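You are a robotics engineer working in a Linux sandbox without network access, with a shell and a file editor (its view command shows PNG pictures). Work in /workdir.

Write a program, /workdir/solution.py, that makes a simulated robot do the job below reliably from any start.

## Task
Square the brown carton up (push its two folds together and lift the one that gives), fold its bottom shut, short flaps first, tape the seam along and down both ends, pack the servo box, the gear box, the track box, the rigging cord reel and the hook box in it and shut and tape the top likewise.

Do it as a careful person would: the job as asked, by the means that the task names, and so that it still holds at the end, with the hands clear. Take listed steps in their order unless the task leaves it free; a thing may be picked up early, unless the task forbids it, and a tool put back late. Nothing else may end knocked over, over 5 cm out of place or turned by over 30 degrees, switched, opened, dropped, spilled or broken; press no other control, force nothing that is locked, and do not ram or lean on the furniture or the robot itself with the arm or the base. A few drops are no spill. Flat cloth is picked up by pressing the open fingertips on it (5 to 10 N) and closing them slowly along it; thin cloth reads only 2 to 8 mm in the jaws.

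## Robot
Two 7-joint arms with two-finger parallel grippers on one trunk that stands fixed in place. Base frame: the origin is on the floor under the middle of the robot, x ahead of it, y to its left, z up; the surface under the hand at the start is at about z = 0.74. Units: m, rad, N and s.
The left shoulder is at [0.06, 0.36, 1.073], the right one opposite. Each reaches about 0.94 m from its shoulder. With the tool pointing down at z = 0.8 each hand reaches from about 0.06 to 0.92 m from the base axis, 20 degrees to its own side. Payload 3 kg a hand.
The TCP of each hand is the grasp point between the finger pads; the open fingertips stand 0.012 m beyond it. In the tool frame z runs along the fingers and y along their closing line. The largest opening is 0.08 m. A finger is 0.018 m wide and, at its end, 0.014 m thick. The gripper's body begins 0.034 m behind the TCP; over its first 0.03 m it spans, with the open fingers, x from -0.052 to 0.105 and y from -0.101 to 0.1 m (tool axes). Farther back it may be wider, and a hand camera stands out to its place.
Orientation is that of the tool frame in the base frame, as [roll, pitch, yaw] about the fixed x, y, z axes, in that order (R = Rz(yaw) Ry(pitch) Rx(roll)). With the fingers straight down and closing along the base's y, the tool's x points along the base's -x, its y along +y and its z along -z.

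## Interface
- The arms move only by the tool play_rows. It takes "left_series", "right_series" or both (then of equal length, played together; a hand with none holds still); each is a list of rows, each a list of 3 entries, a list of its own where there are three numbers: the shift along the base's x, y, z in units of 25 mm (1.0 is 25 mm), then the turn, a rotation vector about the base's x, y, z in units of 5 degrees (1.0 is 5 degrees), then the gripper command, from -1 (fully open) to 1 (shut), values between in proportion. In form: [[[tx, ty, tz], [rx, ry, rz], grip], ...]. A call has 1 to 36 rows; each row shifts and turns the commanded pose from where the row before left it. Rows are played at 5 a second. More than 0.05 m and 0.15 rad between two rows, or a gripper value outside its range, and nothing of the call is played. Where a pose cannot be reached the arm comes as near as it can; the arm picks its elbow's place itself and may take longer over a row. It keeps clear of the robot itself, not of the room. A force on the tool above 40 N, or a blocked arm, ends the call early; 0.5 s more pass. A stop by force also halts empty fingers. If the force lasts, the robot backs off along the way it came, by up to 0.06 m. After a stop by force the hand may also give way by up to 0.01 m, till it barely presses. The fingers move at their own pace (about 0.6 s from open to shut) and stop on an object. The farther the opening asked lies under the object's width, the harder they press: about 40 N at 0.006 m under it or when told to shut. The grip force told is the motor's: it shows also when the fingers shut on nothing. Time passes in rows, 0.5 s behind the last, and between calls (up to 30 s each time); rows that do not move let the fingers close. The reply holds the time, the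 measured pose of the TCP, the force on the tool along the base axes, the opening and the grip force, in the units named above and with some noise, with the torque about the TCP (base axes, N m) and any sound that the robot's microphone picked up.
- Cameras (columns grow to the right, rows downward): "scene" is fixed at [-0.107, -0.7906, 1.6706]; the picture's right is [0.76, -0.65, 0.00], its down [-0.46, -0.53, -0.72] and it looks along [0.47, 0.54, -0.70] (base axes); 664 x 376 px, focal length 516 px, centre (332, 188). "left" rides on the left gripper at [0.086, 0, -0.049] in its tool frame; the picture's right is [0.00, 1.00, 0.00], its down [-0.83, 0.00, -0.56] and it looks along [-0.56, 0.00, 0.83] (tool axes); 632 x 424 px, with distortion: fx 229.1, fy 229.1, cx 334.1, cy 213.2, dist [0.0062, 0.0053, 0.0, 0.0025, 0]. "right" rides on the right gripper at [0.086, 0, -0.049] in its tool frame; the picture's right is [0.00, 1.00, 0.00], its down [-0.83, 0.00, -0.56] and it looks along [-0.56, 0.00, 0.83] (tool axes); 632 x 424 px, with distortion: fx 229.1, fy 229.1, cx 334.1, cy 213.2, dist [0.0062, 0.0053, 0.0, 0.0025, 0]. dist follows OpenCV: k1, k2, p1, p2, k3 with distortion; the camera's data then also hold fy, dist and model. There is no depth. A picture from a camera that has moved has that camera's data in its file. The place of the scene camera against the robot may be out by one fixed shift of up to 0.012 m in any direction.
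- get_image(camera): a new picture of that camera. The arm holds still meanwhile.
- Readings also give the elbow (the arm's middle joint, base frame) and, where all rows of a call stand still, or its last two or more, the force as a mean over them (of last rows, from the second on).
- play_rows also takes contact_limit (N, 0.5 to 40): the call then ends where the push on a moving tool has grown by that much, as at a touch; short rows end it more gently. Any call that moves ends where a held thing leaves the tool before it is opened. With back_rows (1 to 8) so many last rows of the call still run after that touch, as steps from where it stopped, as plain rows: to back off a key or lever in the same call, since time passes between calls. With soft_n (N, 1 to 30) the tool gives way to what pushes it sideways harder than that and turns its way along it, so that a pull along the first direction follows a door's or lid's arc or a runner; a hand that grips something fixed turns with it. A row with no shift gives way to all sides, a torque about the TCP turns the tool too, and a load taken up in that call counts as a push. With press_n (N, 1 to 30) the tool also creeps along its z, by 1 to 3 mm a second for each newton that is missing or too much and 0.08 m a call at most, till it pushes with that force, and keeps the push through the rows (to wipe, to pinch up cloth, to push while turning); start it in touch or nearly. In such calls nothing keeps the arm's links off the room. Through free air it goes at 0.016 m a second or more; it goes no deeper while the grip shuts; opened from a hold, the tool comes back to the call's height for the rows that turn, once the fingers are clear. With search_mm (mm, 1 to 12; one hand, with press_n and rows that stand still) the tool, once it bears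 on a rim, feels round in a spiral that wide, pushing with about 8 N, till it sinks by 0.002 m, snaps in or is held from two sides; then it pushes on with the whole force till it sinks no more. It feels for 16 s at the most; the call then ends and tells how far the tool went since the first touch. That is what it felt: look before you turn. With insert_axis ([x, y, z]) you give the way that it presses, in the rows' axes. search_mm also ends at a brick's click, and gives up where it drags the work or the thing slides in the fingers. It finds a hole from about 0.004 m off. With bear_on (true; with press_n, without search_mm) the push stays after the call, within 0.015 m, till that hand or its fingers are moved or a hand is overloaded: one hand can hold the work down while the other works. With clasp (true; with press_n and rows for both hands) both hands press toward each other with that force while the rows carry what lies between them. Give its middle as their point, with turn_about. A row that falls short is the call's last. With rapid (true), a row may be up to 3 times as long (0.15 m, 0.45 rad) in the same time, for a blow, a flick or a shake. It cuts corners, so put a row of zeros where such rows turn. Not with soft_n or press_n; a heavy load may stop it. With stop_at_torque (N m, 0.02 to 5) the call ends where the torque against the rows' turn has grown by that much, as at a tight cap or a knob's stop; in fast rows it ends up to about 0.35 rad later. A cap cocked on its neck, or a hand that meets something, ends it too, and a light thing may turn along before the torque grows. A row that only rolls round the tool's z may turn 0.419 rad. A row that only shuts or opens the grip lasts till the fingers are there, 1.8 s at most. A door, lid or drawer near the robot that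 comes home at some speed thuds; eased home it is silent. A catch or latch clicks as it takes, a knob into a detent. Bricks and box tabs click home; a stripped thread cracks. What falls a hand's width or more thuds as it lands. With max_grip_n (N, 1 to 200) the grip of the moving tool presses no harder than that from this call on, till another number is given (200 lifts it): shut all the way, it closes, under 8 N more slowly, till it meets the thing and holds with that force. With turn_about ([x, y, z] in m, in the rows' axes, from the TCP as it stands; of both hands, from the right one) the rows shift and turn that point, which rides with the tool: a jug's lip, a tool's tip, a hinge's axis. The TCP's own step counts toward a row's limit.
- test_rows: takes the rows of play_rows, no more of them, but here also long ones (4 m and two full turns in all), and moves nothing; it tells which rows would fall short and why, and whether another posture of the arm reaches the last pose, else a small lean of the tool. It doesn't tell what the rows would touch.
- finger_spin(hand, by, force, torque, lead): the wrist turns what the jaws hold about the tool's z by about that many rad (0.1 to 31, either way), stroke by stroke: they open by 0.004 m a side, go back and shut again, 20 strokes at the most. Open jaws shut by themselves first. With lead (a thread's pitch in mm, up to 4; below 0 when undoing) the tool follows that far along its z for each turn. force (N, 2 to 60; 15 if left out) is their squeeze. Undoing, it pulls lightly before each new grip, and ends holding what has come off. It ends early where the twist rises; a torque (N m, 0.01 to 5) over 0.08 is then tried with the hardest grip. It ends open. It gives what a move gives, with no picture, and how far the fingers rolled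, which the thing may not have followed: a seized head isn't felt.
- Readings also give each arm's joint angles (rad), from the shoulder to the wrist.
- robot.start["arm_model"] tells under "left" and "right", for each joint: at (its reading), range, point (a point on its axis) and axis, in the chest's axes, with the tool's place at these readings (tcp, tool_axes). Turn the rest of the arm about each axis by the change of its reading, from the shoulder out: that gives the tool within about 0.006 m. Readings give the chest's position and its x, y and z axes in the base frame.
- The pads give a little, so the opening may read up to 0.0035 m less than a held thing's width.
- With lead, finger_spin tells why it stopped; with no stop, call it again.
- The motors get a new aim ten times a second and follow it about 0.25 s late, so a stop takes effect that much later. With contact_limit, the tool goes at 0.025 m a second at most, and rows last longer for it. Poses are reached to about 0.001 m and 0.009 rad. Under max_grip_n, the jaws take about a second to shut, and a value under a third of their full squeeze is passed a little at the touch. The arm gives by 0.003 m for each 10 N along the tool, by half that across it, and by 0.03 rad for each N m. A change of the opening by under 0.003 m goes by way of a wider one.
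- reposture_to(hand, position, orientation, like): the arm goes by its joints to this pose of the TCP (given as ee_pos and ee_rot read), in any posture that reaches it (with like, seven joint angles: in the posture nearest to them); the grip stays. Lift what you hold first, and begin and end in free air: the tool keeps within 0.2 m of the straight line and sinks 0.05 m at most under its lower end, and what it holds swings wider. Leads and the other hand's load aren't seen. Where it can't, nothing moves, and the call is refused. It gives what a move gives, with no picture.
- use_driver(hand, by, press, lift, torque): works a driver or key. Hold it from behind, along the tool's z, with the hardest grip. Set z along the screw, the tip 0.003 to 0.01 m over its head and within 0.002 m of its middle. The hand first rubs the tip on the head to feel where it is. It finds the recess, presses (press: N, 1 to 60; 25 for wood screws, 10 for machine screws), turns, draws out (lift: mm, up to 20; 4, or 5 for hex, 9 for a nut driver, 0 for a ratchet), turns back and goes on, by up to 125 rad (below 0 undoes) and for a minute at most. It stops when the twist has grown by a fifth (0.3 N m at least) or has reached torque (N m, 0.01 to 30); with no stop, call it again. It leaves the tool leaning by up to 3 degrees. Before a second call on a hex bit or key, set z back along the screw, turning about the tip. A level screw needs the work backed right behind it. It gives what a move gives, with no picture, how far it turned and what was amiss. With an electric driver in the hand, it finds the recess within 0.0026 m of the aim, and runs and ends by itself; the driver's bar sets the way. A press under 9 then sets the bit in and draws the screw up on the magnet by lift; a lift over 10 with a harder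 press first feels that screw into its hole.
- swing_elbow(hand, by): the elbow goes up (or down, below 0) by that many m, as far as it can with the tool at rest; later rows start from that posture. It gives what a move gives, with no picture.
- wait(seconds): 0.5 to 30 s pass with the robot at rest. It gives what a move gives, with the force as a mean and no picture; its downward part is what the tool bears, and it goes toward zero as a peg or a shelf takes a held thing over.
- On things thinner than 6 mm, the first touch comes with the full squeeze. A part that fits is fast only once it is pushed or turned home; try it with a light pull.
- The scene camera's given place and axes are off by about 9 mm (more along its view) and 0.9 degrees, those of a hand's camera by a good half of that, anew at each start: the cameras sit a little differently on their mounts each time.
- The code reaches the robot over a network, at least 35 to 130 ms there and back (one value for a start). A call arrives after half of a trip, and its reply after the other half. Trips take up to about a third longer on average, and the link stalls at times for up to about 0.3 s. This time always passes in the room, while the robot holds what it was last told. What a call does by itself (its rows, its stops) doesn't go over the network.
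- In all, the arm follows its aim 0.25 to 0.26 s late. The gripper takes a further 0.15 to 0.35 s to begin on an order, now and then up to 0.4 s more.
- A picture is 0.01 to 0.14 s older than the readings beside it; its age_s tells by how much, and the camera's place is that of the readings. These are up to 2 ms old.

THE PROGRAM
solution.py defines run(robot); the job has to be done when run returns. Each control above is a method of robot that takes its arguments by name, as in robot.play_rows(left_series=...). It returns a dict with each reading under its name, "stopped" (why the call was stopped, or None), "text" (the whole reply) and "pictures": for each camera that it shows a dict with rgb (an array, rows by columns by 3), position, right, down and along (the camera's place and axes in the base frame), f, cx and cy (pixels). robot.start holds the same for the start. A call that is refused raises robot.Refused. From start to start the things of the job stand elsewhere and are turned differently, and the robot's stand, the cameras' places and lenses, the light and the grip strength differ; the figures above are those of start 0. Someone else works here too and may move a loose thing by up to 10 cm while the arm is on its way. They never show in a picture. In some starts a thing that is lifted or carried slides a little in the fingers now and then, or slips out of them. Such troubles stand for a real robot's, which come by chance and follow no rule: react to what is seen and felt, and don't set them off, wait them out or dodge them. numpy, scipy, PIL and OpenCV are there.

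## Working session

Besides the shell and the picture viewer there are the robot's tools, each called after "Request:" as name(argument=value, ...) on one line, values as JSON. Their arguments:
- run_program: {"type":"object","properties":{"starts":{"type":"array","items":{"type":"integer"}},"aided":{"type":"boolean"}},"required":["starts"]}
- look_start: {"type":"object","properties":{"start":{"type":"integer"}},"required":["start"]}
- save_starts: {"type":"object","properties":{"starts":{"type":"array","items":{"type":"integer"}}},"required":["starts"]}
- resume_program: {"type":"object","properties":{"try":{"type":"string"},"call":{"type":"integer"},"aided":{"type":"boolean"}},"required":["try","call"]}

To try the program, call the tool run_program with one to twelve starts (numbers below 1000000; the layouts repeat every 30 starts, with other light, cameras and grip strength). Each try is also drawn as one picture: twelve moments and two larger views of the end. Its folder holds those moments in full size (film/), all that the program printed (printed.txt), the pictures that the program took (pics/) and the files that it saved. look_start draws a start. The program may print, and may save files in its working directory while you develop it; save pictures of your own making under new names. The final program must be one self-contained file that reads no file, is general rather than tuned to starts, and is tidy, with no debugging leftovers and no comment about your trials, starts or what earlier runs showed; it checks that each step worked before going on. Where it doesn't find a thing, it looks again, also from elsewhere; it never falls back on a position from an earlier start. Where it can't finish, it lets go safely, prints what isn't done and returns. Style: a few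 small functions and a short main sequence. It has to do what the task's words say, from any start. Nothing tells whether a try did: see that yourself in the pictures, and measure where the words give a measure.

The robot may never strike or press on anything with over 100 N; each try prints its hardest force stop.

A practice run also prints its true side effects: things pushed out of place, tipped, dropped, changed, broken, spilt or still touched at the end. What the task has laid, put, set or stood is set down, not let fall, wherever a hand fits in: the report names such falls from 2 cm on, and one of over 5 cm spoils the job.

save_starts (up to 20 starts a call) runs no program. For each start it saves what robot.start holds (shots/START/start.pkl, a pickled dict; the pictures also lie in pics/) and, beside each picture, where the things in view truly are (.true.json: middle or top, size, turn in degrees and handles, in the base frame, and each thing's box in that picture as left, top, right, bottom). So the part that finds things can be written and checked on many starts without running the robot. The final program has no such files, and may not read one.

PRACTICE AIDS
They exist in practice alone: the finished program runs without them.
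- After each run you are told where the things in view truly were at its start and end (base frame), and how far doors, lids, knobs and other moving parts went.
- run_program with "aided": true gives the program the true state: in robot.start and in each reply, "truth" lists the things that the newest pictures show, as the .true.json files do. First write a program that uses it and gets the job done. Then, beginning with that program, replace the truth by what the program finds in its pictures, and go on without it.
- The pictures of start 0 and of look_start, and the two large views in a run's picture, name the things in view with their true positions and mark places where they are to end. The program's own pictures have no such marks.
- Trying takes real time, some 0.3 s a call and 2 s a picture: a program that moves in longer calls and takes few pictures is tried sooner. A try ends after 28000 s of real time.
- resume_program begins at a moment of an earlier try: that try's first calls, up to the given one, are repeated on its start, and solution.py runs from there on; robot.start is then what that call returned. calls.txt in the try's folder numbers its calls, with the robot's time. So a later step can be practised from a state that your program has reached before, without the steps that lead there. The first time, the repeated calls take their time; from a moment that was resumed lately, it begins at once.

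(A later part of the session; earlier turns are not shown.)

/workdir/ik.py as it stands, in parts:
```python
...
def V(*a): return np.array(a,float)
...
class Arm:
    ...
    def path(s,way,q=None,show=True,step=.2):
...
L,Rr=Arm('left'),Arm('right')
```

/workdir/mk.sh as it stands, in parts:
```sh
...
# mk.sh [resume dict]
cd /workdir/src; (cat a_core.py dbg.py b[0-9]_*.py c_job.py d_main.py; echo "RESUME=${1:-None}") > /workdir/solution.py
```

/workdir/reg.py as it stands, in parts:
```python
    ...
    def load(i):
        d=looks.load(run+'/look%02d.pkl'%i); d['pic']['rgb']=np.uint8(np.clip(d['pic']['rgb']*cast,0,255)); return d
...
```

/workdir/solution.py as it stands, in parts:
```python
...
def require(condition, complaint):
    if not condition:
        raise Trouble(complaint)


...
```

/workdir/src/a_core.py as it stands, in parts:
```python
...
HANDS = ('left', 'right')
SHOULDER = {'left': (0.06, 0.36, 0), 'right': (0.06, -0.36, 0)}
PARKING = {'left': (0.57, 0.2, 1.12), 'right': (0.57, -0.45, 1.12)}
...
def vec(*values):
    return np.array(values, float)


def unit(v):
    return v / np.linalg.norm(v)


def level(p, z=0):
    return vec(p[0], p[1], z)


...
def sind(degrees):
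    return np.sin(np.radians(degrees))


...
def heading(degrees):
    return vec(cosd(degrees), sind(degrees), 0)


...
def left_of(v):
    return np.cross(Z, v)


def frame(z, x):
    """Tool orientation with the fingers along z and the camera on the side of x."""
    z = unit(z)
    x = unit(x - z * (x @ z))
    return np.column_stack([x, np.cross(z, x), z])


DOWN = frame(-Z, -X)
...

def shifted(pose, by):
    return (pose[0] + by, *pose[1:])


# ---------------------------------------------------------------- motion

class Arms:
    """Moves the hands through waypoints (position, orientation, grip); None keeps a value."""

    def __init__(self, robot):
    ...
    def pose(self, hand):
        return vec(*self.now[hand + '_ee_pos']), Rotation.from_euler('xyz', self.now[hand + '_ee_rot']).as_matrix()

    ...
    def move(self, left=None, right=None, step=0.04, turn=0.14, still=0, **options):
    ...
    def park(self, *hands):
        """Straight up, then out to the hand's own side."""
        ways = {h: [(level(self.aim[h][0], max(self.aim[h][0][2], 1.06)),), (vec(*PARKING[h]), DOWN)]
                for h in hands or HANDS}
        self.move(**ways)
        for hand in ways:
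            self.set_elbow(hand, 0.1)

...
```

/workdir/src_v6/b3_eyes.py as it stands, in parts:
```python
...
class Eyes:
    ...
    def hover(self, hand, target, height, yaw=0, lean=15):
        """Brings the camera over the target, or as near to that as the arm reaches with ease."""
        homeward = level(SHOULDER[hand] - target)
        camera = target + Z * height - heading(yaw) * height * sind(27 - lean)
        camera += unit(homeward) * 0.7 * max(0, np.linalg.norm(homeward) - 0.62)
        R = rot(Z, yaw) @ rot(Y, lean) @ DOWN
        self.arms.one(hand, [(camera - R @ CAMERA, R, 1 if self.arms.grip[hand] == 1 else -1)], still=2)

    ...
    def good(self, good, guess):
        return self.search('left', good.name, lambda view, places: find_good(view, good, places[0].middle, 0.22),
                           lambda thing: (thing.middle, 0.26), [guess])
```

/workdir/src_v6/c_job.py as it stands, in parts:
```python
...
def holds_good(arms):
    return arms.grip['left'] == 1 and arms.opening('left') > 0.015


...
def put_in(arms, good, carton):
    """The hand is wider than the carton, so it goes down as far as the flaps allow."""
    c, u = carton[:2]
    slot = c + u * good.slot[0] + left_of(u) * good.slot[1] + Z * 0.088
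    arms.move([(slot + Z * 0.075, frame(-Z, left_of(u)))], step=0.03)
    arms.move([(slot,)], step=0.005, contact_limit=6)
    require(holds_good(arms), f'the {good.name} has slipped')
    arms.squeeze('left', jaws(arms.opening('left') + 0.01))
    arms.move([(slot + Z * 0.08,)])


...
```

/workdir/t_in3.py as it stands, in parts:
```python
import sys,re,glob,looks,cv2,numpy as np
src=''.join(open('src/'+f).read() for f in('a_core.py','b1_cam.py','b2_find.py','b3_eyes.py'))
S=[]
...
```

View /workdir/v/a.png

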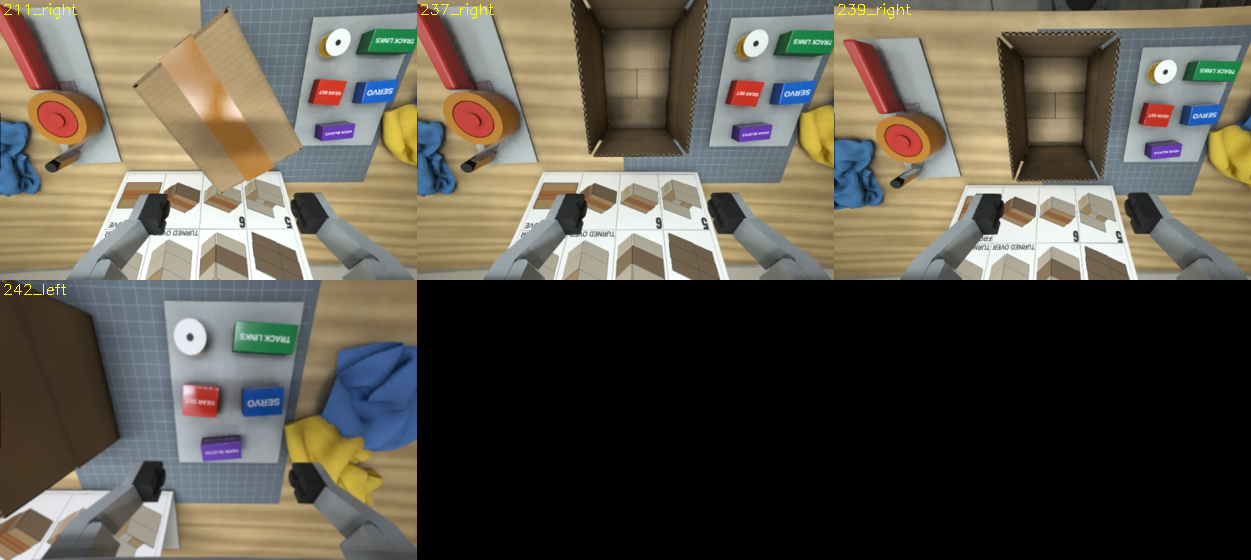

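```bash
cd /workdir && python3 - <<'EOF'
def sub(f,a,b):
    s=open('src/'+f).read(); assert s.count(a)==1,(f,a,s.count(a)); open('src/'+f,'w').write(s.replace(a,b))
sub('a_core.py','''def shifted(pose, by):
    return (pose[0] + by, *pose[1:])
''','''def shifted(pose, by):
    return (pose[0] + by, *pose[1:])


def homeward(hand, p, reach):
    """The level shift that brings p within this reach of the hand's shoulder."""
    way = level(SHOULDER[hand] - p)
    return unit(way) * max(0, np.linalg.norm(way) - reach)
''')
sub('a_core.py','''        """Straight up, then out to the hand's own side."""
        ways = {h: [(level(self.aim[h][0], max(self.aim[h][0][2], 1.06)),), (vec(*PARKING[h]), DOWN)]
                for h in hands or HANDS}
        self.move(**ways)
        for hand in ways:
''','''        """Up as straight as the arm reaches, then out to the hand's own side; by its joints if it falls short up there."""
        above = {h: level(self.aim[h][0], max(self.aim[h][0][2], 1.06)) for h in hands or HANDS}
        try:
            self.move(**{h: [(p + homeward(h, p, 0.75),), (vec(*PARKING[h]), DOWN)] for h, p in above.items()})
        except Trouble:
            if self.now['stopped'] or min(self.pose(h)[0][2] for h in above) < 1:
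                raise
        for hand in above:
''')
sub('b3_eyes.py','''        homeward = level(SHOULDER[hand] - target)
        camera = target + Z * height - heading(yaw) * height * sind(27 - lean)
        camera += unit(homeward) * 0.7 * max(0, np.linalg.norm(homeward) - 0.62)
''','''        camera = target + Z * height - heading(yaw) * height * sind(27 - lean) + 0.7 * homeward(hand, target, 0.62)
''')
sub('c_job.py','''    slot = c + u * good.slot[0] + left_of(u) * good.slot[1] + Z * 0.088
    arms.move([(slot + Z * 0.075, frame(-Z, left_of(u)))], step=0.03)
''','''    above, slot = c + Z * 0.163, c + u * good.slot[0] + left_of(u) * good.slot[1] + Z * 0.088
    arms.move([(above, frame(-Z, left_of(u)))], step=0.03)
''')
sub('c_job.py','''    arms.move([(slot + Z * 0.08,)])
''','''    arms.move([(above,)])
''')
EOF
cat > t_reach.py <<'EOF'
from ik import *
import glob,json
R=frame(-Z,Y)
for c in ((.551,-.231),(.562,-.242),(.57,-.245)):
    q=V(.1,-.05,.2,2.05,0,1.15,.3)
    q,_=L.path([(V(.57,.2,1.12),DOWN),(V(.6,.09,.95),frame(-Z,Y))],q,show=False)
    print(c)
    for d in ((0,0,.9505),(.052,0,.8755),(0,0,.9505),(.003,-.031,.8755)):
        q,w=L.path([(V(*c,0)+d,R)],q,show=False); print('  ',d,'margin %.3f'%w,'j4 %.2f'%q[3])
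    p=V(*c,1.06); w=V(.06,.36,1.06)-p; p=p+unit(w)*(np.linalg.norm(w)-.75); q,w=L.path([(p,R)],q,show=False); print('   park',p,q[3])
EOF
python3 t_reach.py; python3 - <<'EOF'
import glob,json
seen={}
for d in glob.glob('/workdir/shots/*'):
    n=int(d.split('/')[-1])
    for f in glob.glob(d+'/pics/*.true.json'):
        T=json.load(open(f)); T=T if isinstance(T,list) else T.get('things',T.get('truth',[]))
        for t in T:
            if t['name'] in('goods board','leaflet'): seen.setdefault(n%30,{})[t['name']]=t.get('centre')
for k in sorted(seen): print(k,seen[k])
EOF
```

```text
(0.551, -0.231)
   (0, 0, 0.9505) margin 0.849 j4 1.08
   (0.052, 0, 0.8755) margin 0.535 j4 0.69
   (0, 0, 0.9505) margin 0.849 j4 1.08
   (0.003, -0.031, 0.8755) margin 0.614 j4 0.84
   park [ 0.539 -0.217  1.06 ] 1.039561476964378
(0.562, -0.242)
   (0, 0, 0.9505) margin 0.761 j4 0.92
   (0.052, 0, 0.8755) margin -0.012 j4 0.40
   (0, 0, 0.9505) margin -0.104 j4 0.10
   (0.003, -0.031, 0.8755) margin 0.380 j4 0.48
   park [ 0.54  -0.216  1.06 ] 1.042003878960785
(0.57, -0.245)
   (0, 0, 0.9505) margin 0.706 j4 0.81
   (0.052, 0, 0.8755) margin -0.025 j4 0.23
   (0, 0, 0.9505) margin 0.011 j4 0.12
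   (0.003, -0.031, 0.8755) margin -0.013 j4 0.63
   park [ 0.543 -0.213  1.06 ] 1.042353064819757
0 {'goods board': [0.417, 0.141, 0.743], 'leaflet': [0.75, -0.175, 0.873]}
1 {'leaflet': [0.746, -0.184, 0.873], 'goods board': [0.452, 0.145, 0.743]}
3 {'goods board': [0.422, 0.144, 0.743]}
4 {'leaflet': [0.788, -0.23, 0.873], 'goods board': [0.468, 0.086, 0.743]}
5 {'goods board': [0.427, 0.043, 0.743], 'leaflet': [0.75, -0.275, 0.873]}
6 {'goods board': [0.49, 0.036, 0.743]}
9 {'leaflet': [0.75, -0.275, 0.873], 'goods board': [0.45, 0.045, 0.743]}
10 {'leaflet': [0.84, -0.24, 0.873], 'goods board': [0.55, 0.095, 0.743]}
11 {'goods board': [0.45, 0.095, 0.743], 'leaflet': [0.754, -0.221, 0.873]}
12 {'goods board': [0.6, 0.045, 0.743]}
13 {'goods board': [0.512, 0.137, 0.743], 'leaflet': [0.8, -0.175, 0.873]}
14 {'goods board': [0.547, 0.04, 0.743]}
15 {'leaflet': [0.75, -0.175, 0.873], 'goods board': [0.434, 0.141, 0.743]}
16 {'leaflet': [0.804, -0.185, 0.873]}
17 {'goods board': [0.54, 0.134, 0.743]}
18 {'goods board': [0.55, 0.045, 0.743]}
19 {'goods board': [0.482, 0.036, 0.743]}
20 {'goods board': [0.6, 0.038, 0.743]}
21 {'leaflet': [0.803, -0.225, 0.873]}
22 {'goods board': [0.6, 0.095, 0.743]}
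23 {'goods board': [0.428, 0.087, 0.743], 'leaflet': [0.75, -0.225, 0.873]}
24 {'leaflet': [0.75, -0.175, 0.873], 'goods board': [0.447, 0.134, 0.743]}
25 {'goods board': [0.566, 0.034, 0.743]}
26 {'goods board': [0.478, 0.198, 0.743], 'leaflet': [0.8, -0.125, 0.873]}
27 {'goods board': [0.51, 0.088, 0.743], 'leaflet': [0.8, -0.225, 0.873]}
28 {'leaflet': [0.751, -0.137, 0.873], 'goods board': [0.45, 0.195, 0.743]}
29 {'leaflet': [0.75, -0.175, 0.873], 'goods board': [0.44, 0.135, 0.743]}
```

```bash
cd /workdir && python3 - <<'EOF'
def sub(f,a,b):
    s=open('src/'+f).read(); assert s.count(a)==1,(f,a,s.count(a)); open('src/'+f,'w').write(s.replace(a,b))
sub('c_job.py','''    arms.move([(slot,)], step=0.005, contact_limit=6)
    require(holds_good(arms), f'the {good.name} has slipped')''','''    arms.move([(slot + homeward('left', slot, 0.8),)], step=0.005, contact_limit=6)
    require(holds_good(arms), f'the {good.name} has slipped')''')
EOF
python3 fin.py && cp solution.py final_v2.py && diff final_v1.py final_v2.py
```

```text
unused top: set()
unused methods Trouble []
unused methods Arms []
unused methods Eyes []
unused methods Job []
unused in square_up {'goal'}
unused in fold_short_flaps {'goal'}
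unused in fold_long_flaps {'goal'}
unused in use_gun {'goal'}
undefined: set()
1065 lines; longest 132
26c26
<            'purple': (268, 22, 0.3)}           # hue, its tolerance, least saturation
---
>            'purple': (283, 37, 0.3)}           # hue, its tolerance, least saturation
107a108,113
> def homeward(hand, p, reach):
>     """The level shift that brings p within this reach of the hand's shoulder."""
>     way = level(SHOULDER[hand] - p)
>     return unit(way) * max(0, np.linalg.norm(way) - reach)
> 
> 
191,195c197,204
<         """Straight up, then out to the hand's own side."""
<         ways = {h: [(level(self.aim[h][0], max(self.aim[h][0][2], 1.06)),), (vec(*PARKING[h]), DOWN)]
<                 for h in hands or HANDS}
<         self.move(**ways)
<         for hand in ways:
---
>         """Up as straight as the arm reaches, then out to the hand's own side; by its joints if it falls short up there."""
>         above = {h: level(self.aim[h][0], max(self.aim[h][0][2], 1.06)) for h in hands or HANDS}
>         try:
>             self.move(**{h: [(p + homeward(h, p, 0.75),), (vec(*PARKING[h]), DOWN)] for h, p in above.items()})
>         except Trouble:
>             if self.now['stopped'] or min(self.pose(h)[0][2] for h in above) < 1:
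>                 raise
>         for hand in above:
490,492c499
<         homeward = level(SHOULDER[hand] - target)
<         camera = target + Z * height - heading(yaw) * height * sind(27 - lean)
<         camera += unit(homeward) * 0.7 * max(0, np.linalg.norm(homeward) - 0.62)
---
>         camera = target + Z * height - heading(yaw) * height * sind(27 - lean) + 0.7 * homeward(hand, target, 0.62)
907,909c914,916
<     slot = c + u * good.slot[0] + left_of(u) * good.slot[1] + Z * 0.088
<     arms.move([(slot + Z * 0.075, frame(-Z, left_of(u)))], step=0.03)
<     arms.move([(slot,)], step=0.005, contact_limit=6)
---
>     above, slot = c + Z * 0.163, c + u * good.slot[0] + left_of(u) * good.slot[1] + Z * 0.088
>     arms.move([(above, frame(-Z, left_of(u)))], step=0.03)
>     arms.move([(slot + homeward('left', slot, 0.8),)], step=0.005, contact_limit=6)
912c919
<     arms.move([(slot + Z * 0.08,)])
---
>     arms.move([(above,)])
```

Request:
run_program(starts=[252,260,232,235,233,234,237,238,239,240,227,224])

```text
start 252: the program ran to its end; ended at 934 s after 398 calls; force stops 0; side effects: none; picture: runs/069_start252/film.png
truly, at the start (base frame, m): brown carton middle [0.604, -0.191, 0.742], turned -99.0 degrees; servo box middle [0.605, 0.095, 0.759], turned -86.0 degrees; brown carton inside top [0.565, -0.185, 0.813], turned -99.0 degrees; gear box middle [0.605, -0.005, 0.758], turned -95.0 degrees; track box middle [0.515, 0.087, 0.76], turned -93.0 degrees; rigging cord reel middle [0.515, -0.015, 0.76], turned 90.0 degrees; hook box middle [0.692, 0.03, 0.761], turned -84.0 degrees; goods board middle [0.6, 0.045, 0.743], turned -90.0 degrees; brown carton back wall middle [0.581, -0.329, 0.751], turned to 178.0 degrees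 (shut 90.0, open 0.0); brown carton right wall middle [0.576, -0.359, 0.744], turned to 2.0 degrees (shut 90.0, open 0.0); brown carton back bottom flap middle [0.5, -0.316, 0.751], turned to 0.0 degrees (shut 90.0, open 0.0); brown carton back top flap middle [0.661, -0.343, 0.751], turned to 0.0 degrees (shut 90.0, open 0.0); blue bench towel middle [0.595, 0.29, 0.756]; brown carton right top flap middle [0.652, -0.372, 0.744], turned to -0.0 degrees (shut 90.0, open 0.0); brown carton left wall middle [0.609, -0.161, 0.748], turned to 2.0 degrees (shut 90.0, open 0.0); brown carton front bottom flap middle [0.523, -0.178, 0.742], turned to 0.0 degrees (shut 90.0, open 0.0)
truly, at the end (base frame, m): brown carton middle [0.508, -0.162, 0.787], turned 30.0 degrees; servo box middle [0.562, -0.248, 0.756], turned -60.0 degrees; track box middle [0.587, -0.198, 0.761], turned -60.0 degrees; brown carton back top flap middle [0.562, -0.256, 0.833], turned to 89.8 degrees (shut 90.0, open 0.0); brown carton left top flap middle [0.487, -0.257, 0.829], turned to 90.0 degrees (shut 90.0, open 0.0); red tape gun middle [0.602, -0.554, 0.775], turned 8.0 degrees; brown carton back wall middle [0.58, -0.287, 0.787], turned to 90.1 degrees (shut 90.0, open 0.0); blue bench towel middle [0.595, 0.29, 0.756]; brown carton front top flap middle [0.526, -0.193, 0.833], turned to 90.3 degrees (shut 90.0, open 0.0); brown carton right top flap middle [0.602, -0.192, 0.829], turned to 90.0 degrees (shut 90.0, open 0.0); brown carton left wall middle [0.456, -0.275, 0.787], turned to 89.9 degrees (shut 90.0, open 0.0); tape gun board middle [0.601, -0.557, 0.743], turned -84.0 degrees; yellow duster middle [0.735, 0.259, 0.756]; goods board middle [0.6, 0.045, 0.743], turned -90.0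 degrees; brown carton back bottom flap middle [0.562, -0.256, 0.742], turned to 90.0 degrees (shut 90.0, open 0.0); brown carton right wall middle [0.633, -0.174, 0.787], turned to 89.9 degrees (shut 90.0, open 0.0)
truly, parts that move: brown carton back wall turns from 90 (shut) to 0 (open) degrees: 178 at the start, 45 to 178 on the way, 90.1 at the end; brown carton right wall turns from 90 (shut) to 0 (open) degrees: 2 at the start, 2 to 135 on the way, 89.9 at the end; brown carton back bottom flap turns from 90 (shut) to 0 (open) degrees: 0 at the start, -0.1 to 90 on the way, 90 at the end; brown carton back top flap turns from 90 (shut) to 0 (open) degrees: 0 at the start, -0.3 to 90 on the way, 89.8 at the end; brown carton right top flap turns from 90 (shut) to 0 (open) degrees: -0 at the start, -0 to 133.9 on the way, 90 at the end; brown carton left wall turns from 90 (shut) to 0 (open) degrees: 2 at the start, 2 to 135 on the way, 89.9 at the end; brown carton front bottom flap turns from 90 (shut) to 0 (open) degrees: 0 at the start, 0 to 90.3 on the way, 90 at the end; brown carton left bottom flap turns from 90 (shut) to 0 (open) degrees: 0 at the start, 0 to 134.2 on the way, 89.7 at the end
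Mishap: the rigging cord reel has been moved
The carton is packed and taped.

start 260: the program ran to its end; ended at 989 s after 444 calls; force stops 0; side effects: none; picture: runs/069_start260/film.png
truly, at the start (base frame, m): brown carton middle [0.61, -0.191, 0.742], turned -88.0 degrees; servo box middle [0.602, 0.088, 0.759], turned -83.0 degrees; brown carton inside top [0.57, -0.192, 0.813], turned -88.0 degrees; gear box middle [0.607, -0.012, 0.758], turned -92.0 degrees; track box middle [0.513, 0.075, 0.76], turned -90.0 degrees; rigging cord reel middle [0.518, -0.026, 0.76], turned 93.0 degrees; hook box middle [0.692, 0.028, 0.761], turned -81.0 degrees; blue bench towel middle [0.595, 0.29, 0.756]; yellow duster middle [0.735, 0.259, 0.756]; brown carton back bottom flap middle [0.532, -0.333, 0.751], turned to 0.0 degrees (shut 90.0, open 0.0); brown carton front bottom flap middle [0.528, -0.193, 0.742], turned to 0.0 degrees (shut 90.0, open 0.0); brown carton left bottom flap middle [0.531, -0.163, 0.748], turned to 0.0 degrees (shut 90.0, open 0.0); brown carton right bottom flap middle [0.537, -0.363, 0.744], turned to -0.0 degrees (shut 90.0, open 0.0); brown carton back wall middle [0.613, -0.331, 0.751], turned to 178.0 degrees (shut 90.0, open 0.0); brown carton left wall middle [0.609, -0.161, 0.748], turned to 2.0 degrees (shut 90.0, open 0.0); brown carton right wall middle [0.614, -0.361, 0.744], turned to 2.0 degrees (shut 90.0, open 0.0)
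truly, at the end (base frame, m): brown carton middle [0.515, -0.163, 0.787], turned 29.0 degrees; servo box middle [0.568, -0.251, 0.756], turned -61.0 degrees; track box middle [0.594, -0.201, 0.761], turned -61.0 degrees; brown carton back top flap middle [0.568, -0.257, 0.833], turned to 89.5 degrees (shut 90.0, open 0.0); brown carton left top flap middle [0.493, -0.258, 0.829], turned to 89.7 degrees (shut 90.0, open 0.0); brown carton back wall middle [0.586, -0.288, 0.787], turned to 90.2 degrees (shut 90.0, open 0.0); red tape gun middle [0.61, -0.563, 0.775], turned -15.0 degrees; blue bench towel middle [0.595, 0.29, 0.756]; brown carton front top flap middle [0.533, -0.194, 0.833], turned to 90.0 degrees (shut 90.0, open 0.0); brown carton right top flap middle [0.608, -0.193, 0.829], turned to 89.7 degrees (shut 90.0, open 0.0); brown carton left wall middle [0.462, -0.276, 0.787], turned to 89.8 degrees (shut 90.0, open 0.0); tape gun board middle [0.608, -0.565, 0.743], turned -106.0 degrees; yellow duster middle [0.735, 0.259, 0.756]; goods board middle [0.6, 0.038, 0.743], turned -87.0 degrees; brown carton back bottom flap middle [0.568, -0.257, 0.742], turned to 90.0 degrees (shut 90.0, open 0.0); brown carton right wall middle [0.639, -0.176, 0.787], turned to 89.8 degrees (shut 90.0, open 0.0)
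truly, parts that move: brown carton back bottom flap turns from 90 (shut) to 0 (open) degrees: 0 at the start, 0 to 90 on the way, 90 at the end; brown carton front bottom flap turns from 90 (shut) to 0 (open) degrees: 0 at the start, 0 to 90.3 on the way, 90 at the end; brown carton left bottom flap turns from 90 (shut) to 0 (open) degrees: 0 at the start, 0 to 134.2 on the way, 89.7 at the end; brown carton right bottom flap turns from 90 (shut) to 0 (open) degrees: -0 at the start, -0 to 134.3 on the way, 89.7 at the end; brown carton back wall turns from 90 (shut) to 0 (open) degrees: 178 at the start, 45 to 178 on the way, 90.2 at the end; brown carton left wall turns from 90 (shut) to 0 (open) degrees: 2 at the start, 2 to 135 on the way, 89.8 at the end; brown carton right wall turns from 90 (shut) to 0 (open) degrees: 2 at the start, 2 to 135 on the way, 89.8 at the end; brown carton right top flap turns from 90 (shut) to 0 (open) degrees: -0 at the start, -0 to 127.4 on the way, 89.7 at the end
Mishap: stopped in row 7 (left hand): the held thing left the tool; the commanded pose is now the measured one
Mishap: stopped in row 10 (left hand): the held thing left the tool; the commanded pose is now the measured one
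The carton is packed and taped.

start 232: the program ran to its end; ended at 894 s after 389 calls; force stops 0; side effects: none; picture: runs/069_start232/film.png
truly, at the start (base frame, m): brown carton middle [0.585, -0.138, 0.742], turned -68.0 degrees; servo box middle [0.605, 0.145, 0.759], turned -86.0 degrees; brown carton inside top [0.548, -0.153, 0.813], turned -68.0 degrees; gear box middle [0.605, 0.045, 0.758], turned -95.0 degrees; track box middle [0.515, 0.137, 0.76], turned -93.0 degrees; rigging cord reel middle [0.515, 0.035, 0.76], turned 90.0 degrees; hook box middle [0.692, 0.08, 0.761], turned -84.0 degrees; brown carton back bottom flap middle [0.562, -0.299, 0.751], turned to 0.0 degrees (shut 90.0, open 0.0); goods board middle [0.6, 0.095, 0.743], turned -90.0 degrees; brown carton right bottom flap middle [0.577, -0.325, 0.744], turned to -0.0 degrees (shut 90.0, open 0.0); brown carton front bottom flap middle [0.509, -0.169, 0.742], turned to 0.0 degrees (shut 90.0, open 0.0); brown carton back wall middle [0.637, -0.268, 0.751], turned to 178.0 degrees (shut 90.0, open 0.0); brown carton left bottom flap middle [0.502, -0.139, 0.748], turned to 0.0 degrees (shut 90.0, open 0.0); yellow duster middle [0.735, 0.309, 0.756]; blue bench towel middle [0.595, 0.34, 0.756]; brown carton left wall middle [0.574, -0.111, 0.748], turned to 2.0 degrees (shut 90.0, open 0.0)
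truly, at the end (base frame, m): brown carton middle [0.5, -0.119, 0.787], turned 32.0 degrees; servo box middle [0.556, -0.204, 0.756], turned -58.0 degrees; track box middle [0.58, -0.152, 0.761], turned -58.0 degrees; red tape gun middle [0.6, -0.524, 0.775], turned 3.0 degrees; brown carton back top flap middle [0.557, -0.211, 0.833], turned to 89.8 degrees (shut 90.0, open 0.0); brown carton left top flap middle [0.482, -0.215, 0.829], turned to 90.0 degrees (shut 90.0, open 0.0); tape gun board middle [0.6, -0.528, 0.743], turned -89.0 degrees; blue bench towel middle [0.595, 0.34, 0.756]; brown carton back wall middle [0.576, -0.241, 0.787], turned to 90.1 degrees (shut 90.0, open 0.0); goods board middle [0.6, 0.095, 0.743], turned -90.0 degrees; brown carton left wall middle [0.451, -0.233, 0.787], turned to 89.9 degrees (shut 90.0, open 0.0); yellow duster middle [0.735, 0.309, 0.756]; brown carton front top flap middle [0.519, -0.149, 0.833], turned to 90.3 degrees (shut 90.0, open 0.0); brown carton right top flap middle [0.594, -0.145, 0.829], turned to 90.0 degrees (shut 90.0, open 0.0); brown carton back bottom flap middle [0.557, -0.211, 0.742], turned to 90.0 degrees (shut 90.0, open 0.0)
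truly, parts that move: brown carton back bottom flap turns from 90 (shut) to 0 (open) degrees: 0 at the start, -0.2 to 90 on the way, 90 at the end; brown carton right bottom flap turns from 90 (shut) to 0 (open) degrees: -0 at the start, -0 to 134.5 on the way, 89.7 at the end; brown carton front bottom flap turns from 90 (shut) to 0 (open) degrees: 0 at the start, 0 to 90.3 on the way, 90 at the end; brown carton back wall turns from 90 (shut) to 0 (open) degrees: 178 at the start, 45 to 178 on the way, 90.1 at the end; brown carton left bottom flap turns from 90 (shut) to 0 (open) degrees: 0 at the start, 0 to 134.2 on the way, 89.7 at the end; brown carton left wall turns from 90 (shut) to 0 (open) degrees: 2 at the start, 2 to 135 on the way, 89.9 at the end; brown carton back top flap turns from 90 (shut) to 0 (open) degrees: 0 at the start, -0.6 to 90 on the way, 89.8 at the end; brown carton left top flap turns from 90 (shut) to 0 (open) degrees: 0 at the start, -1.5 to 134.2 on the way, 90 at the end
The carton is packed and taped.

start 235: the program ran to its end; ended at 1031 s after 456 calls; force stops 0; side effects: none; picture: runs/069_start235/film.png
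truly, at the start (base frame, m): brown carton middle [0.573, -0.188, 0.742], turned -84.0 degrees; servo box middle [0.571, 0.084, 0.759], turned -86.0 degrees; brown carton inside top [0.533, -0.193, 0.813], turned -84.0 degrees; gear box middle [0.571, -0.016, 0.758], turned -95.0 degrees; track box middle [0.481, 0.076, 0.76], turned -93.0 degrees; rigging cord reel middle [0.481, -0.026, 0.76], turned 90.0 degrees; hook box middle [0.658, 0.019, 0.761], turned -84.0 degrees; yellow duster middle [0.685, 0.259, 0.756]; blue bench towel middle [0.545, 0.29, 0.756]; goods board middle [0.566, 0.034, 0.743], turned -90.0 degrees; brown carton back wall middle [0.588, -0.327, 0.751], turned to 178.0 degrees (shut 90.0, open 0.0); brown carton right wall middle [0.592, -0.358, 0.744], turned to 2.0 degrees (shut 90.0, open 0.0); brown carton back bottom flap middle [0.507, -0.337, 0.751], turned to 0.0 degrees (shut 90.0, open 0.0); brown carton right bottom flap middle [0.515, -0.366, 0.744], turned to -0.0 degrees (shut 90.0, open 0.0); red tape gun middle [0.544, -0.534, 0.775], turned -1.0 degrees; brown carton back top flap middle [0.669, -0.318, 0.751], turned to 0.0 degrees (shut 90.0, open 0.0)
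truly, at the end (base frame, m): brown carton middle [0.496, -0.175, 0.787], turned 29.0 degrees; brown carton back top flap middle [0.549, -0.269, 0.833], turned to 89.5 degrees (shut 90.0, open 0.0); red tape gun middle [0.546, -0.528, 0.775], turned 0.0 degrees; brown carton left top flap middle [0.473, -0.27, 0.829], turned to 90.0 degrees (shut 90.0, open 0.0); brown carton back wall middle [0.566, -0.3, 0.787], turned to 90.2 degrees (shut 90.0, open 0.0); blue bench towel middle [0.545, 0.29, 0.756]; brown carton right top flap middle [0.589, -0.206, 0.829], turned to 90.0 degrees (shut 90.0, open 0.0); brown carton front top flap middle [0.513, -0.206, 0.833], turned to 90.3 degrees (shut 90.0, open 0.0); yellow duster middle [0.685, 0.259, 0.756]; tape gun board middle [0.543, -0.535, 0.743], turned -91.0 degrees; brown carton left wall middle [0.442, -0.287, 0.787], turned to 89.8 degrees (shut 90.0, open 0.0); goods board middle [0.566, 0.034, 0.743], turned -90.0 degrees; brown carton right wall middle [0.62, -0.188, 0.787], turned to 89.8 degrees (shut 90.0, open 0.0); leaflet middle [0.842, -0.282, 0.873], turned -89.0 degrees
truly, parts that move: brown carton back wall turns from 90 (shut) to 0 (open) degrees: 178 at the start, 45 to 178 on the way, 90.2 at the end; brown carton right wall turns from 90 (shut) to 0 (open) degrees: 2 at the start, 2 to 135 on the way, 89.8 at the end; brown carton back bottom flap turns from 90 (shut) to 0 (open) degrees: 0 at the start, -0.2 to 90 on the way, 90 at the end; brown carton right bottom flap turns from 90 (shut) to 0 (open) degrees: -0 at the start, -0 to 134.6 on the way, 89.7 at the end; brown carton back top flap turns from 90 (shut) to 0 (open) degrees: 0 at the start, -0.4 to 89.9 on the way, 89.5 at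 the end; brown carton right top flap turns from 90 (shut) to 0 (open) degrees: -0 at the start, -1.2 to 130.3 on the way, 90 at the end; brown carton left bottom flap turns from 90 (shut) to 0 (open) degrees: 0 at the start, 0 to 134.2 on the way, 89.7 at the end; brown carton left wall turns from 90 (shut) to 0 (open) degrees: 2 at the start, 2 to 135 on the way, 89.8 at the end
Mishap: the track box has been moved
Mishap: the tape did not run off all the way
The carton is packed and taped.

start 233: the program ran to its end; ended at 914 s after 400 calls; force stops 0; side effects: none; picture: runs/069_start233/film.png
truly, at the start (base frame, m): brown carton middle [0.464, -0.142, 0.742], turned -78.0 degrees; servo box middle [0.432, 0.137, 0.759], turned -85.0 degrees; brown carton inside top [0.425, -0.15, 0.813], turned -78.0 degrees; gear box middle [0.435, 0.037, 0.758], turned -94.0 degrees; track box middle [0.343, 0.127, 0.76], turned -92.0 degrees; rigging cord reel middle [0.345, 0.025, 0.76], turned 91.0 degrees; hook box middle [0.521, 0.074, 0.761], turned -83.0 degrees; brown carton back top flap middle [0.573, -0.261, 0.751], turned to 0.0 degrees (shut 90.0, open 0.0); brown carton back wall middle [0.494, -0.278, 0.751], turned to 178.0 degrees (shut 90.0, open 0.0); leaflet middle [0.75, -0.225, 0.873], turned -90.0 degrees; goods board middle [0.428, 0.087, 0.743], turned -89.0 degrees; red tape gun middle [0.473, -0.482, 0.775], turned 1.0 degrees; brown carton back bottom flap middle [0.414, -0.296, 0.751], turned to 0.0 degrees (shut 90.0, open 0.0); yellow duster middle [0.585, 0.309, 0.756]; tape gun board middle [0.472, -0.482, 0.743], turned -89.0 degrees; brown carton front top flap middle [0.543, -0.124, 0.742], turned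 to 0.0 degrees (shut 90.0, open 0.0)
truly, at the end (base frame, m): brown carton middle [0.451, -0.114, 0.787], turned 32.0 degrees; servo box middle [0.509, -0.197, 0.756], turned -58.0 degrees; track box middle [0.533, -0.146, 0.761], turned -58.0 degrees; red tape gun middle [0.474, -0.48, 0.775], turned 3.0 degrees; brown carton back top flap middle [0.509, -0.205, 0.833], turned to 89.8 degrees (shut 90.0, open 0.0); yellow duster middle [0.585, 0.309, 0.756]; tape gun board middle [0.472, -0.482, 0.743], turned -89.0 degrees; brown carton back wall middle [0.528, -0.235, 0.787], turned to 90.2 degrees (shut 90.0, open 0.0); brown carton left top flap middle [0.434, -0.21, 0.829], turned to 89.9 degrees (shut 90.0, open 0.0); leaflet middle [0.75, -0.225, 0.873], turned -90.0 degrees; blue bench towel middle [0.445, 0.34, 0.756]; goods board middle [0.428, 0.087, 0.743], turned -89.0 degrees; brown carton right top flap middle [0.545, -0.139, 0.829], turned to 89.9 degrees (shut 90.0, open 0.0); brown carton front top flap middle [0.47, -0.144, 0.833], turned to 90.2 degrees (shut 90.0, open 0.0); brown carton left wall middle [0.404, -0.229, 0.787], turned to 89.8 degrees (shut 90.0, open 0.0)
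truly, parts that move: brown carton back top flap turns from 90 (shut) to 0 (open) degrees: 0 at the start, -0.3 to 90 on the way, 89.8 at the end; brown carton back wall turns from 90 (shut) to 0 (open) degrees: 178 at the start, 45 to 178 on the way, 90.2 at the end; brown carton back bottom flap turns from 90 (shut) to 0 (open) degrees: 0 at the start, -0.1 to 90 on the way, 90 at the end; brown carton front top flap turns from 90 (shut) to 0 (open) degrees: 0 at the start, -0.9 to 90.3 on the way, 90.2 at the end; brown carton left top flap turns from 90 (shut) to 0 (open) degrees: 0 at the start, -1.3 to 134.1 on the way, 89.9 at the end; brown carton left wall turns from 90 (shut) to 0 (open) degrees: 2 at the start, 2 to 135 on the way, 89.8 at the end; brown carton left bottom flap turns from 90 (shut) to 0 (open) degrees: 0 at the start, 0 to 134.2 on the way, 89.7 at the end; brown carton front bottom flap turns from 90 (shut) to 0 (open) degrees: 0 at the start, 0 to 90.3 on the way, 90 at the end
Mishap: the track box has been moved
The carton is packed and taped.

start 234: the program ran to its end; ended at 921 s after 382 calls; force stops 0; side effects: none; picture: runs/069_start234/film.png
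truly, at the start (base frame, m): brown carton middle [0.506, -0.093, 0.742], turned -104.0 degrees; servo box middle [0.452, 0.184, 0.759], turned -87.0 degrees; brown carton inside top [0.468, -0.083, 0.813], turned -104.0 degrees; gear box middle [0.451, 0.084, 0.758], turned -96.0 degrees; track box middle [0.362, 0.178, 0.76], turned -94.0 degrees; rigging cord reel middle [0.361, 0.076, 0.76], turned 89.0 degrees; hook box middle [0.539, 0.118, 0.761], turned -85.0 degrees; goods board middle [0.447, 0.134, 0.743], turned -91.0 degrees; brown carton back top flap middle [0.551, -0.249, 0.751], turned to 0.0 degrees (shut 90.0, open 0.0); yellow duster middle [0.585, 0.359, 0.756]; brown carton back wall middle [0.472, -0.229, 0.751], turned to 178.0 degrees (shut 90.0, open 0.0); leaflet middle [0.75, -0.175, 0.873], turned -90.0 degrees; blue bench towel middle [0.445, 0.39, 0.756]; brown carton right wall middle [0.464, -0.258, 0.744], turned to 2.0 degrees (shut 90.0, open 0.0); brown carton front top flap middle [0.585, -0.113, 0.742], turned to 0.0 degrees (shut 90.0, open 0.0); brown carton left top flap middle [0.589, -0.083, 0.748], turned to 0.0 degrees (shut 90.0, open 0.0)
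truly, at the end (base frame, m): brown carton middle [0.45, -0.067, 0.787], turned 35.0 degrees; servo box middle [0.512, -0.149, 0.756], turned -55.0 degrees; brown carton inside top [0.491, -0.126, 0.748], turned 35.0 degrees; gear box middle [0.478, -0.099, 0.755], turned -55.0 degrees; track box middle [0.533, -0.097, 0.761], turned -56.0 degrees; red tape gun middle [0.463, -0.432, 0.775], turned 0.0 degrees; tape gun board middle [0.458, -0.436, 0.743], turned -91.0 degrees; yellow duster middle [0.585, 0.359, 0.756]; goods board middle [0.447, 0.134, 0.743], turned -91.0 degrees; brown carton right top flap middle [0.545, -0.088, 0.829], turned to 90.0 degrees (shut 90.0, open 0.0); brown carton back top flap middle [0.512, -0.156, 0.833], turned to 89.9 degrees (shut 90.0, open 0.0); brown carton front top flap middle [0.47, -0.097, 0.833], turned to 90.3 degrees (shut 90.0, open 0.0); brown carton right wall middle [0.574, -0.067, 0.787], turned to 89.9 degrees (shut 90.0, open 0.0); brown carton back wall middle [0.533, -0.185, 0.787], turned to 90.1 degrees (shut 90.0, open 0.0); brown carton left top flap middle [0.437, -0.164, 0.829], turned to 90.0 degrees (shut 90.0, open 0.0); blue bench towel middle [0.445, 0.39, 0.756]
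truly, parts that move: brown carton back top flap turns from 90 (shut) to 0 (open) degrees: 0 at the start, -0.3 to 90.1 on the way, 89.9 at the end; brown carton back wall turns from 90 (shut) to 0 (open) degrees: 178 at the start, 45 to 178 on the way, 90.1 at the end; brown carton right wall turns from 90 (shut) to 0 (open) degrees: 2 at the start, 2 to 135 on the way, 89.9 at the end; brown carton front top flap turns from 90 (shut) to 0 (open) degrees: 0 at the start, 0 to 90.3 on the way, 90.3 at the end; brown carton left top flap turns from 90 (shut) to 0 (open) degrees: 0 at the start, 0 to 134.1 on the way, 90 at the end; brown carton left bottom flap turns from 90 (shut) to 0 (open) degrees: 0 at the start, 0 to 134.2 on the way, 89.7 at the end; brown carton left wall turns from 90 (shut) to 0 (open) degrees: 2 at the start, 2 to 135 on the way, 89.9 at the end; brown carton front bottom flap turns from 90 (shut) to 0 (open) degrees: 0 at the start, -0.2 to 90.3 on the way, 90 at the end
The carton is packed and taped.

start 237: the program ran to its end; ended at 919 s after 384 calls; force stops 0; side effects: none; picture: runs/069_start237/film.png
truly, at the start (base frame, m): brown carton middle [0.481, -0.143, 0.742], turned -102.0 degrees; servo box middle [0.517, 0.138, 0.759], turned -89.0 degrees; brown carton inside top [0.443, -0.134, 0.813], turned -102.0 degrees; gear box middle [0.513, 0.038, 0.758], turned -98.0 degrees; track box middle [0.427, 0.134, 0.76], turned -96.0 degrees; rigging cord reel middle [0.422, 0.032, 0.76], turned 87.0 degrees; hook box middle [0.601, 0.069, 0.761], turned -87.0 degrees; brown carton back wall middle [0.452, -0.279, 0.751], turned to 178.0 degrees (shut 90.0, open 0.0); brown carton back top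 flap middle [0.532, -0.296, 0.751], turned to 0.0 degrees (shut 90.0, open 0.0); brown carton back bottom flap middle [0.373, -0.262, 0.751], turned to 0.0 degrees (shut 90.0, open 0.0); yellow duster middle [0.635, 0.309, 0.756]; brown carton left wall middle [0.488, -0.113, 0.748], turned to 2.0 degrees (shut 90.0, open 0.0); goods board middle [0.51, 0.088, 0.743], turned -93.0 degrees; brown carton front top flap middle [0.561, -0.16, 0.742], turned to 0.0 degrees (shut 90.0, open 0.0); brown carton front bottom flap middle [0.402, -0.126, 0.742], turned to 0.0 degrees (shut 90.0, open 0.0); brown carton left top flap middle [0.563, -0.129, 0.748], turned to 0.0 degrees (shut 90.0, open 0.0)
truly, at the end (base frame, m): brown carton middle [0.492, -0.116, 0.787], turned 33.0 degrees; servo box middle [0.55, -0.198, 0.756], turned -58.0 degrees; track box middle [0.573, -0.146, 0.761], turned -58.0 degrees; red tape gun middle [0.511, -0.489, 0.775], turned -9.0 degrees; brown carton back top flap middle [0.55, -0.206, 0.833], turned to 89.7 degrees (shut 90.0, open 0.0); tape gun board middle [0.508, -0.488, 0.743], turned -100.0 degrees; yellow duster middle [0.635, 0.309, 0.756]; brown carton left top flap middle [0.475, -0.212, 0.829], turned to 90.0 degrees (shut 90.0, open 0.0); goods board middle [0.51, 0.088, 0.743], turned -93.0 degrees; brown carton back wall middle [0.57, -0.237, 0.787], turned to 90.1 degrees (shut 90.0, open 0.0); blue bench towel middle [0.495, 0.34, 0.756]; brown carton left wall middle [0.445, -0.231, 0.787], turned to 89.9 degrees (shut 90.0, open 0.0); brown carton front top flap middle [0.511, -0.146, 0.833], turned to 90.3 degrees (shut 90.0, open 0.0); brown carton right top flap middle [0.587, -0.14, 0.829], turned to 90.0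 degrees (shut 90.0, open 0.0); leaflet middle [0.8, -0.225, 0.873], turned -90.0 degrees
truly, parts that move: brown carton back wall turns from 90 (shut) to 0 (open) degrees: 178 at the start, 45 to 178 on the way, 90.1 at the end; brown carton back top flap turns from 90 (shut) to 0 (open) degrees: 0 at the start, -0.4 to 90 on the way, 89.7 at the end; brown carton back bottom flap turns from 90 (shut) to 0 (open) degrees: 0 at the start, 0 to 90.1 on the way, 90 at the end; brown carton left wall turns from 90 (shut) to 0 (open) degrees: 2 at the start, 2 to 135 on the way, 89.9 at the end; brown carton front top flap turns from 90 (shut) to 0 (open) degrees: 0 at the start, -0.1 to 90.3 on the way, 90.3 at the end; brown carton front bottom flap turns from 90 (shut) to 0 (open) degrees: 0 at the start, 0 to 90.4 on the way, 90 at the end; brown carton left top flap turns from 90 (shut) to 0 (open) degrees: 0 at the start, -0.7 to 134.1 on the way, 90 at the end; brown carton left bottom flap turns from 90 (shut) to 0 (open) degrees: 0 at the start, 0 to 134.2 on the way, 89.7 at the end
The carton is packed and taped.

start 238: the program ran to its end; ended at 949 s after 403 calls; force stops 0; side effects: none; picture: runs/069_start238/film.png
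truly, at the start (base frame, m): brown carton middle [0.488, -0.033, 0.742], turned -106.0 degrees; servo box middle [0.455, 0.245, 0.759], turned -86.0 degrees; brown carton inside top [0.45, -0.022, 0.813], turned -106.0 degrees; gear box middle [0.455, 0.145, 0.758], turned -95.0 degrees; track box middle [0.365, 0.237, 0.76], turned -93.0 degrees; rigging cord reel middle [0.365, 0.135, 0.76], turned 90.0 degrees; hook box middle [0.542, 0.18, 0.761], turned -84.0 degrees; leaflet middle [0.751, -0.137, 0.873], turned -88.0 degrees; goods board middle [0.45, 0.195, 0.743], turned -90.0 degrees; blue bench towel middle [0.445, 0.44, 0.756]; yellow duster middle [0.585, 0.408, 0.756]; brown carton back top flap middle [0.527, -0.19, 0.751], turned to 0.0 degrees (shut 90.0, open 0.0); brown carton right top flap middle [0.514, -0.218, 0.744], turned to -0.0 degrees (shut 90.0, open 0.0); brown carton front top flap middle [0.566, -0.056, 0.742], turned to 0.0 degrees (shut 90.0, open 0.0); brown carton left top flap middle [0.571, -0.026, 0.748], turned to 0.0 degrees (shut 90.0, open 0.0); brown carton back wall middle [0.449, -0.167, 0.751], turned to 178.0 degrees (shut 90.0, open 0.0)
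truly, at the end (base frame, m): brown carton middle [0.444, -0.032, 0.787], turned 37.0 degrees; servo box middle [0.507, -0.11, 0.756], turned -53.0 degrees; brown carton inside top [0.488, -0.089, 0.748], turned 37.0 degrees; gear box middle [0.471, -0.062, 0.755], turned -53.0 degrees; track box middle [0.525, -0.057, 0.761], turned -54.0 degrees; red tape gun middle [0.455, -0.401, 0.775], turned 16.0 degrees; brown carton right top flap middle [0.541, -0.049, 0.829], turned to 90.0 degrees (shut 90.0, open 0.0); goods board middle [0.45, 0.195, 0.743], turned -90.0 degrees; tape gun board middle [0.454, -0.403, 0.743], turned -75.0 degrees; brown carton front top flap middle [0.466, -0.06, 0.833], turned to 90.3 degrees (shut 90.0, open 0.0); brown carton right wall middle [0.569, -0.028, 0.787], turned to 89.9 degrees (shut 90.0, open 0.0); blue club t-shirt middle [0.605, -0.665, 0.771]; yellow duster middle [0.585, 0.408, 0.756]; brown carton back top flap middle [0.509, -0.118, 0.833], turned to 89.8 degrees (shut 90.0, open 0.0)
truly, parts that move: brown carton back top flap turns from 90 (shut) to 0 (open) degrees: 0 at the start, -0.4 to 90 on the way, 89.8 at the end; brown carton right top flap turns from 90 (shut) to 0 (open) degrees: -0 at the start, -0 to 134.1 on the way, 90 at the end; brown carton front top flap turns from 90 (shut) to 0 (open) degrees: 0 at the start, 0 to 90.3 on the way, 90.3 at the end; brown carton left top flap turns from 90 (shut) to 0 (open) degrees: 0 at the start, -1.5 to 134.4 on the way, 90 at the end; brown carton back wall turns from 90 (shut) to 0 (open) degrees: 178 at the start, 45 to 178 on the way, 90.1 at the end; brown carton left wall turns from 90 (shut) to 0 (open) degrees: 2 at the start, 2 to 135 on the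 way, 89.9 at the end; brown carton left bottom flap turns from 90 (shut) to 0 (open) degrees: 0 at the start, 0 to 134.5 on the way, 89.7 at the end; brown carton front bottom flap turns from 90 (shut) to 0 (open) degrees: 0 at the start, 0 to 90.4 on the way, 90 at the end
Mishap: stopped in row 4 (left hand): the held thing left the tool; the commanded pose is now the measured one
The carton is packed and taped.

start 239: the program ran to its end; ended at 943 s after 387 calls; force stops 0; side effects: none; picture: runs/069_start239/film.png
truly, at the start (base frame, m): brown carton middle [0.43, -0.085, 0.742], turned -90.0 degrees; servo box middle [0.446, 0.184, 0.759], turned -88.0 degrees; brown carton inside top [0.39, -0.085, 0.813], turned -90.0 degrees; gear box middle [0.443, 0.084, 0.758], turned -97.0 degrees; track box middle [0.356, 0.179, 0.76], turned -95.0 degrees; rigging cord reel middle [0.353, 0.077, 0.76], turned 88.0 degrees; hook box middle [0.531, 0.117, 0.761], turned -86.0 degrees; brown carton back top flap middle [0.511, -0.225, 0.751], turned to 0.0 degrees (shut 90.0, open 0.0); leaflet middle [0.75, -0.175, 0.873], turned -90.0 degrees; brown carton front top flap middle [0.511, -0.085, 0.742], turned to 0.0 degrees (shut 90.0, open 0.0); brown carton right top flap middle [0.508, -0.255, 0.744], turned to -0.0 degrees (shut 90.0, open 0.0); brown carton left top flap middle [0.507, -0.055, 0.748], turned to 0.0 degrees (shut 90.0, open 0.0); brown carton back wall middle [0.43, -0.225, 0.751], turned to 178.0 degrees (shut 90.0, open 0.0); brown carton right wall middle [0.43, -0.255, 0.744], turned to 2.0 degrees (shut 90.0, open 0.0); brown carton left wall middle [0.43, -0.055, 0.748], turned to 2.0 degrees (shut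 90.0, open 0.0); yellow duster middle [0.585, 0.359, 0.756]
truly, at the end (base frame, m): brown carton middle [0.444, -0.066, 0.787], turned 35.0 degrees; servo box middle [0.503, -0.148, 0.756], turned -53.0 degrees; brown carton inside top [0.485, -0.125, 0.748], turned 35.0 degrees; gear box middle [0.469, -0.095, 0.755], turned -55.0 degrees; track box middle [0.525, -0.095, 0.761], turned -55.0 degrees; red tape gun middle [0.461, -0.462, 0.775], turned 10.0 degrees; tape gun board middle [0.458, -0.466, 0.743], turned -81.0 degrees; yellow duster middle [0.585, 0.359, 0.756]; goods board middle [0.44, 0.135, 0.743], turned -92.0 degrees; brown carton right top flap middle [0.539, -0.087, 0.829], turned to 90.0 degrees (shut 90.0, open 0.0); brown carton back top flap middle [0.505, -0.154, 0.833], turned to 89.9 degrees (shut 90.0, open 0.0); brown carton front top flap middle [0.464, -0.095, 0.833], turned to 90.3 degrees (shut 90.0, open 0.0); brown carton right wall middle [0.568, -0.067, 0.787], turned to 89.9 degrees (shut 90.0, open 0.0); brown carton back wall middle [0.526, -0.184, 0.787], turned to 90.1 degrees (shut 90.0, open 0.0); blue bench towel middle [0.445, 0.39, 0.756]; brown carton left top flap middle [0.43, -0.163, 0.829], turned to 90.0 degrees (shut 90.0, open 0.0)
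truly, parts that move: brown carton back top flap turns from 90 (shut) to 0 (open) degrees: 0 at the start, -0.5 to 90.1 on the way, 89.9 at the end; brown carton front top flap turns from 90 (shut) to 0 (open) degrees: 0 at the start, -0.5 to 90.3 on the way, 90.3 at the end; brown carton right top flap turns from 90 (shut) to 0 (open) degrees: -0 at the start, -0 to 134.4 on the way, 90 at the end; brown carton left top flap turns from 90 (shut) to 0 (open) degrees: 0 at the start, -0.3 to 134.2 on the way, 90 at the end; brown carton back wall turns from 90 (shut) to 0 (open) degrees: 178 at the start, 45 to 178 on the way, 90.1 at the end; brown carton right wall turns from 90 (shut) to 0 (open) degrees: 2 at the start, 2 to 135 on the way, 89.9 at the end; brown carton left wall turns from 90 (shut) to 0 (open) degrees: 2 at the start, 2 to 135 on the way, 89.9 at the end; brown carton left bottom flap turns from 90 (shut) to 0 (open) degrees: 0 at the start, 0 to 134.1 on the way, 89.7 at the end
The carton is packed and taped.

start 240: the program ran to its end; ended at 980 s after 492 calls; force stops 0; side effects: none; picture: runs/069_start240/film.png
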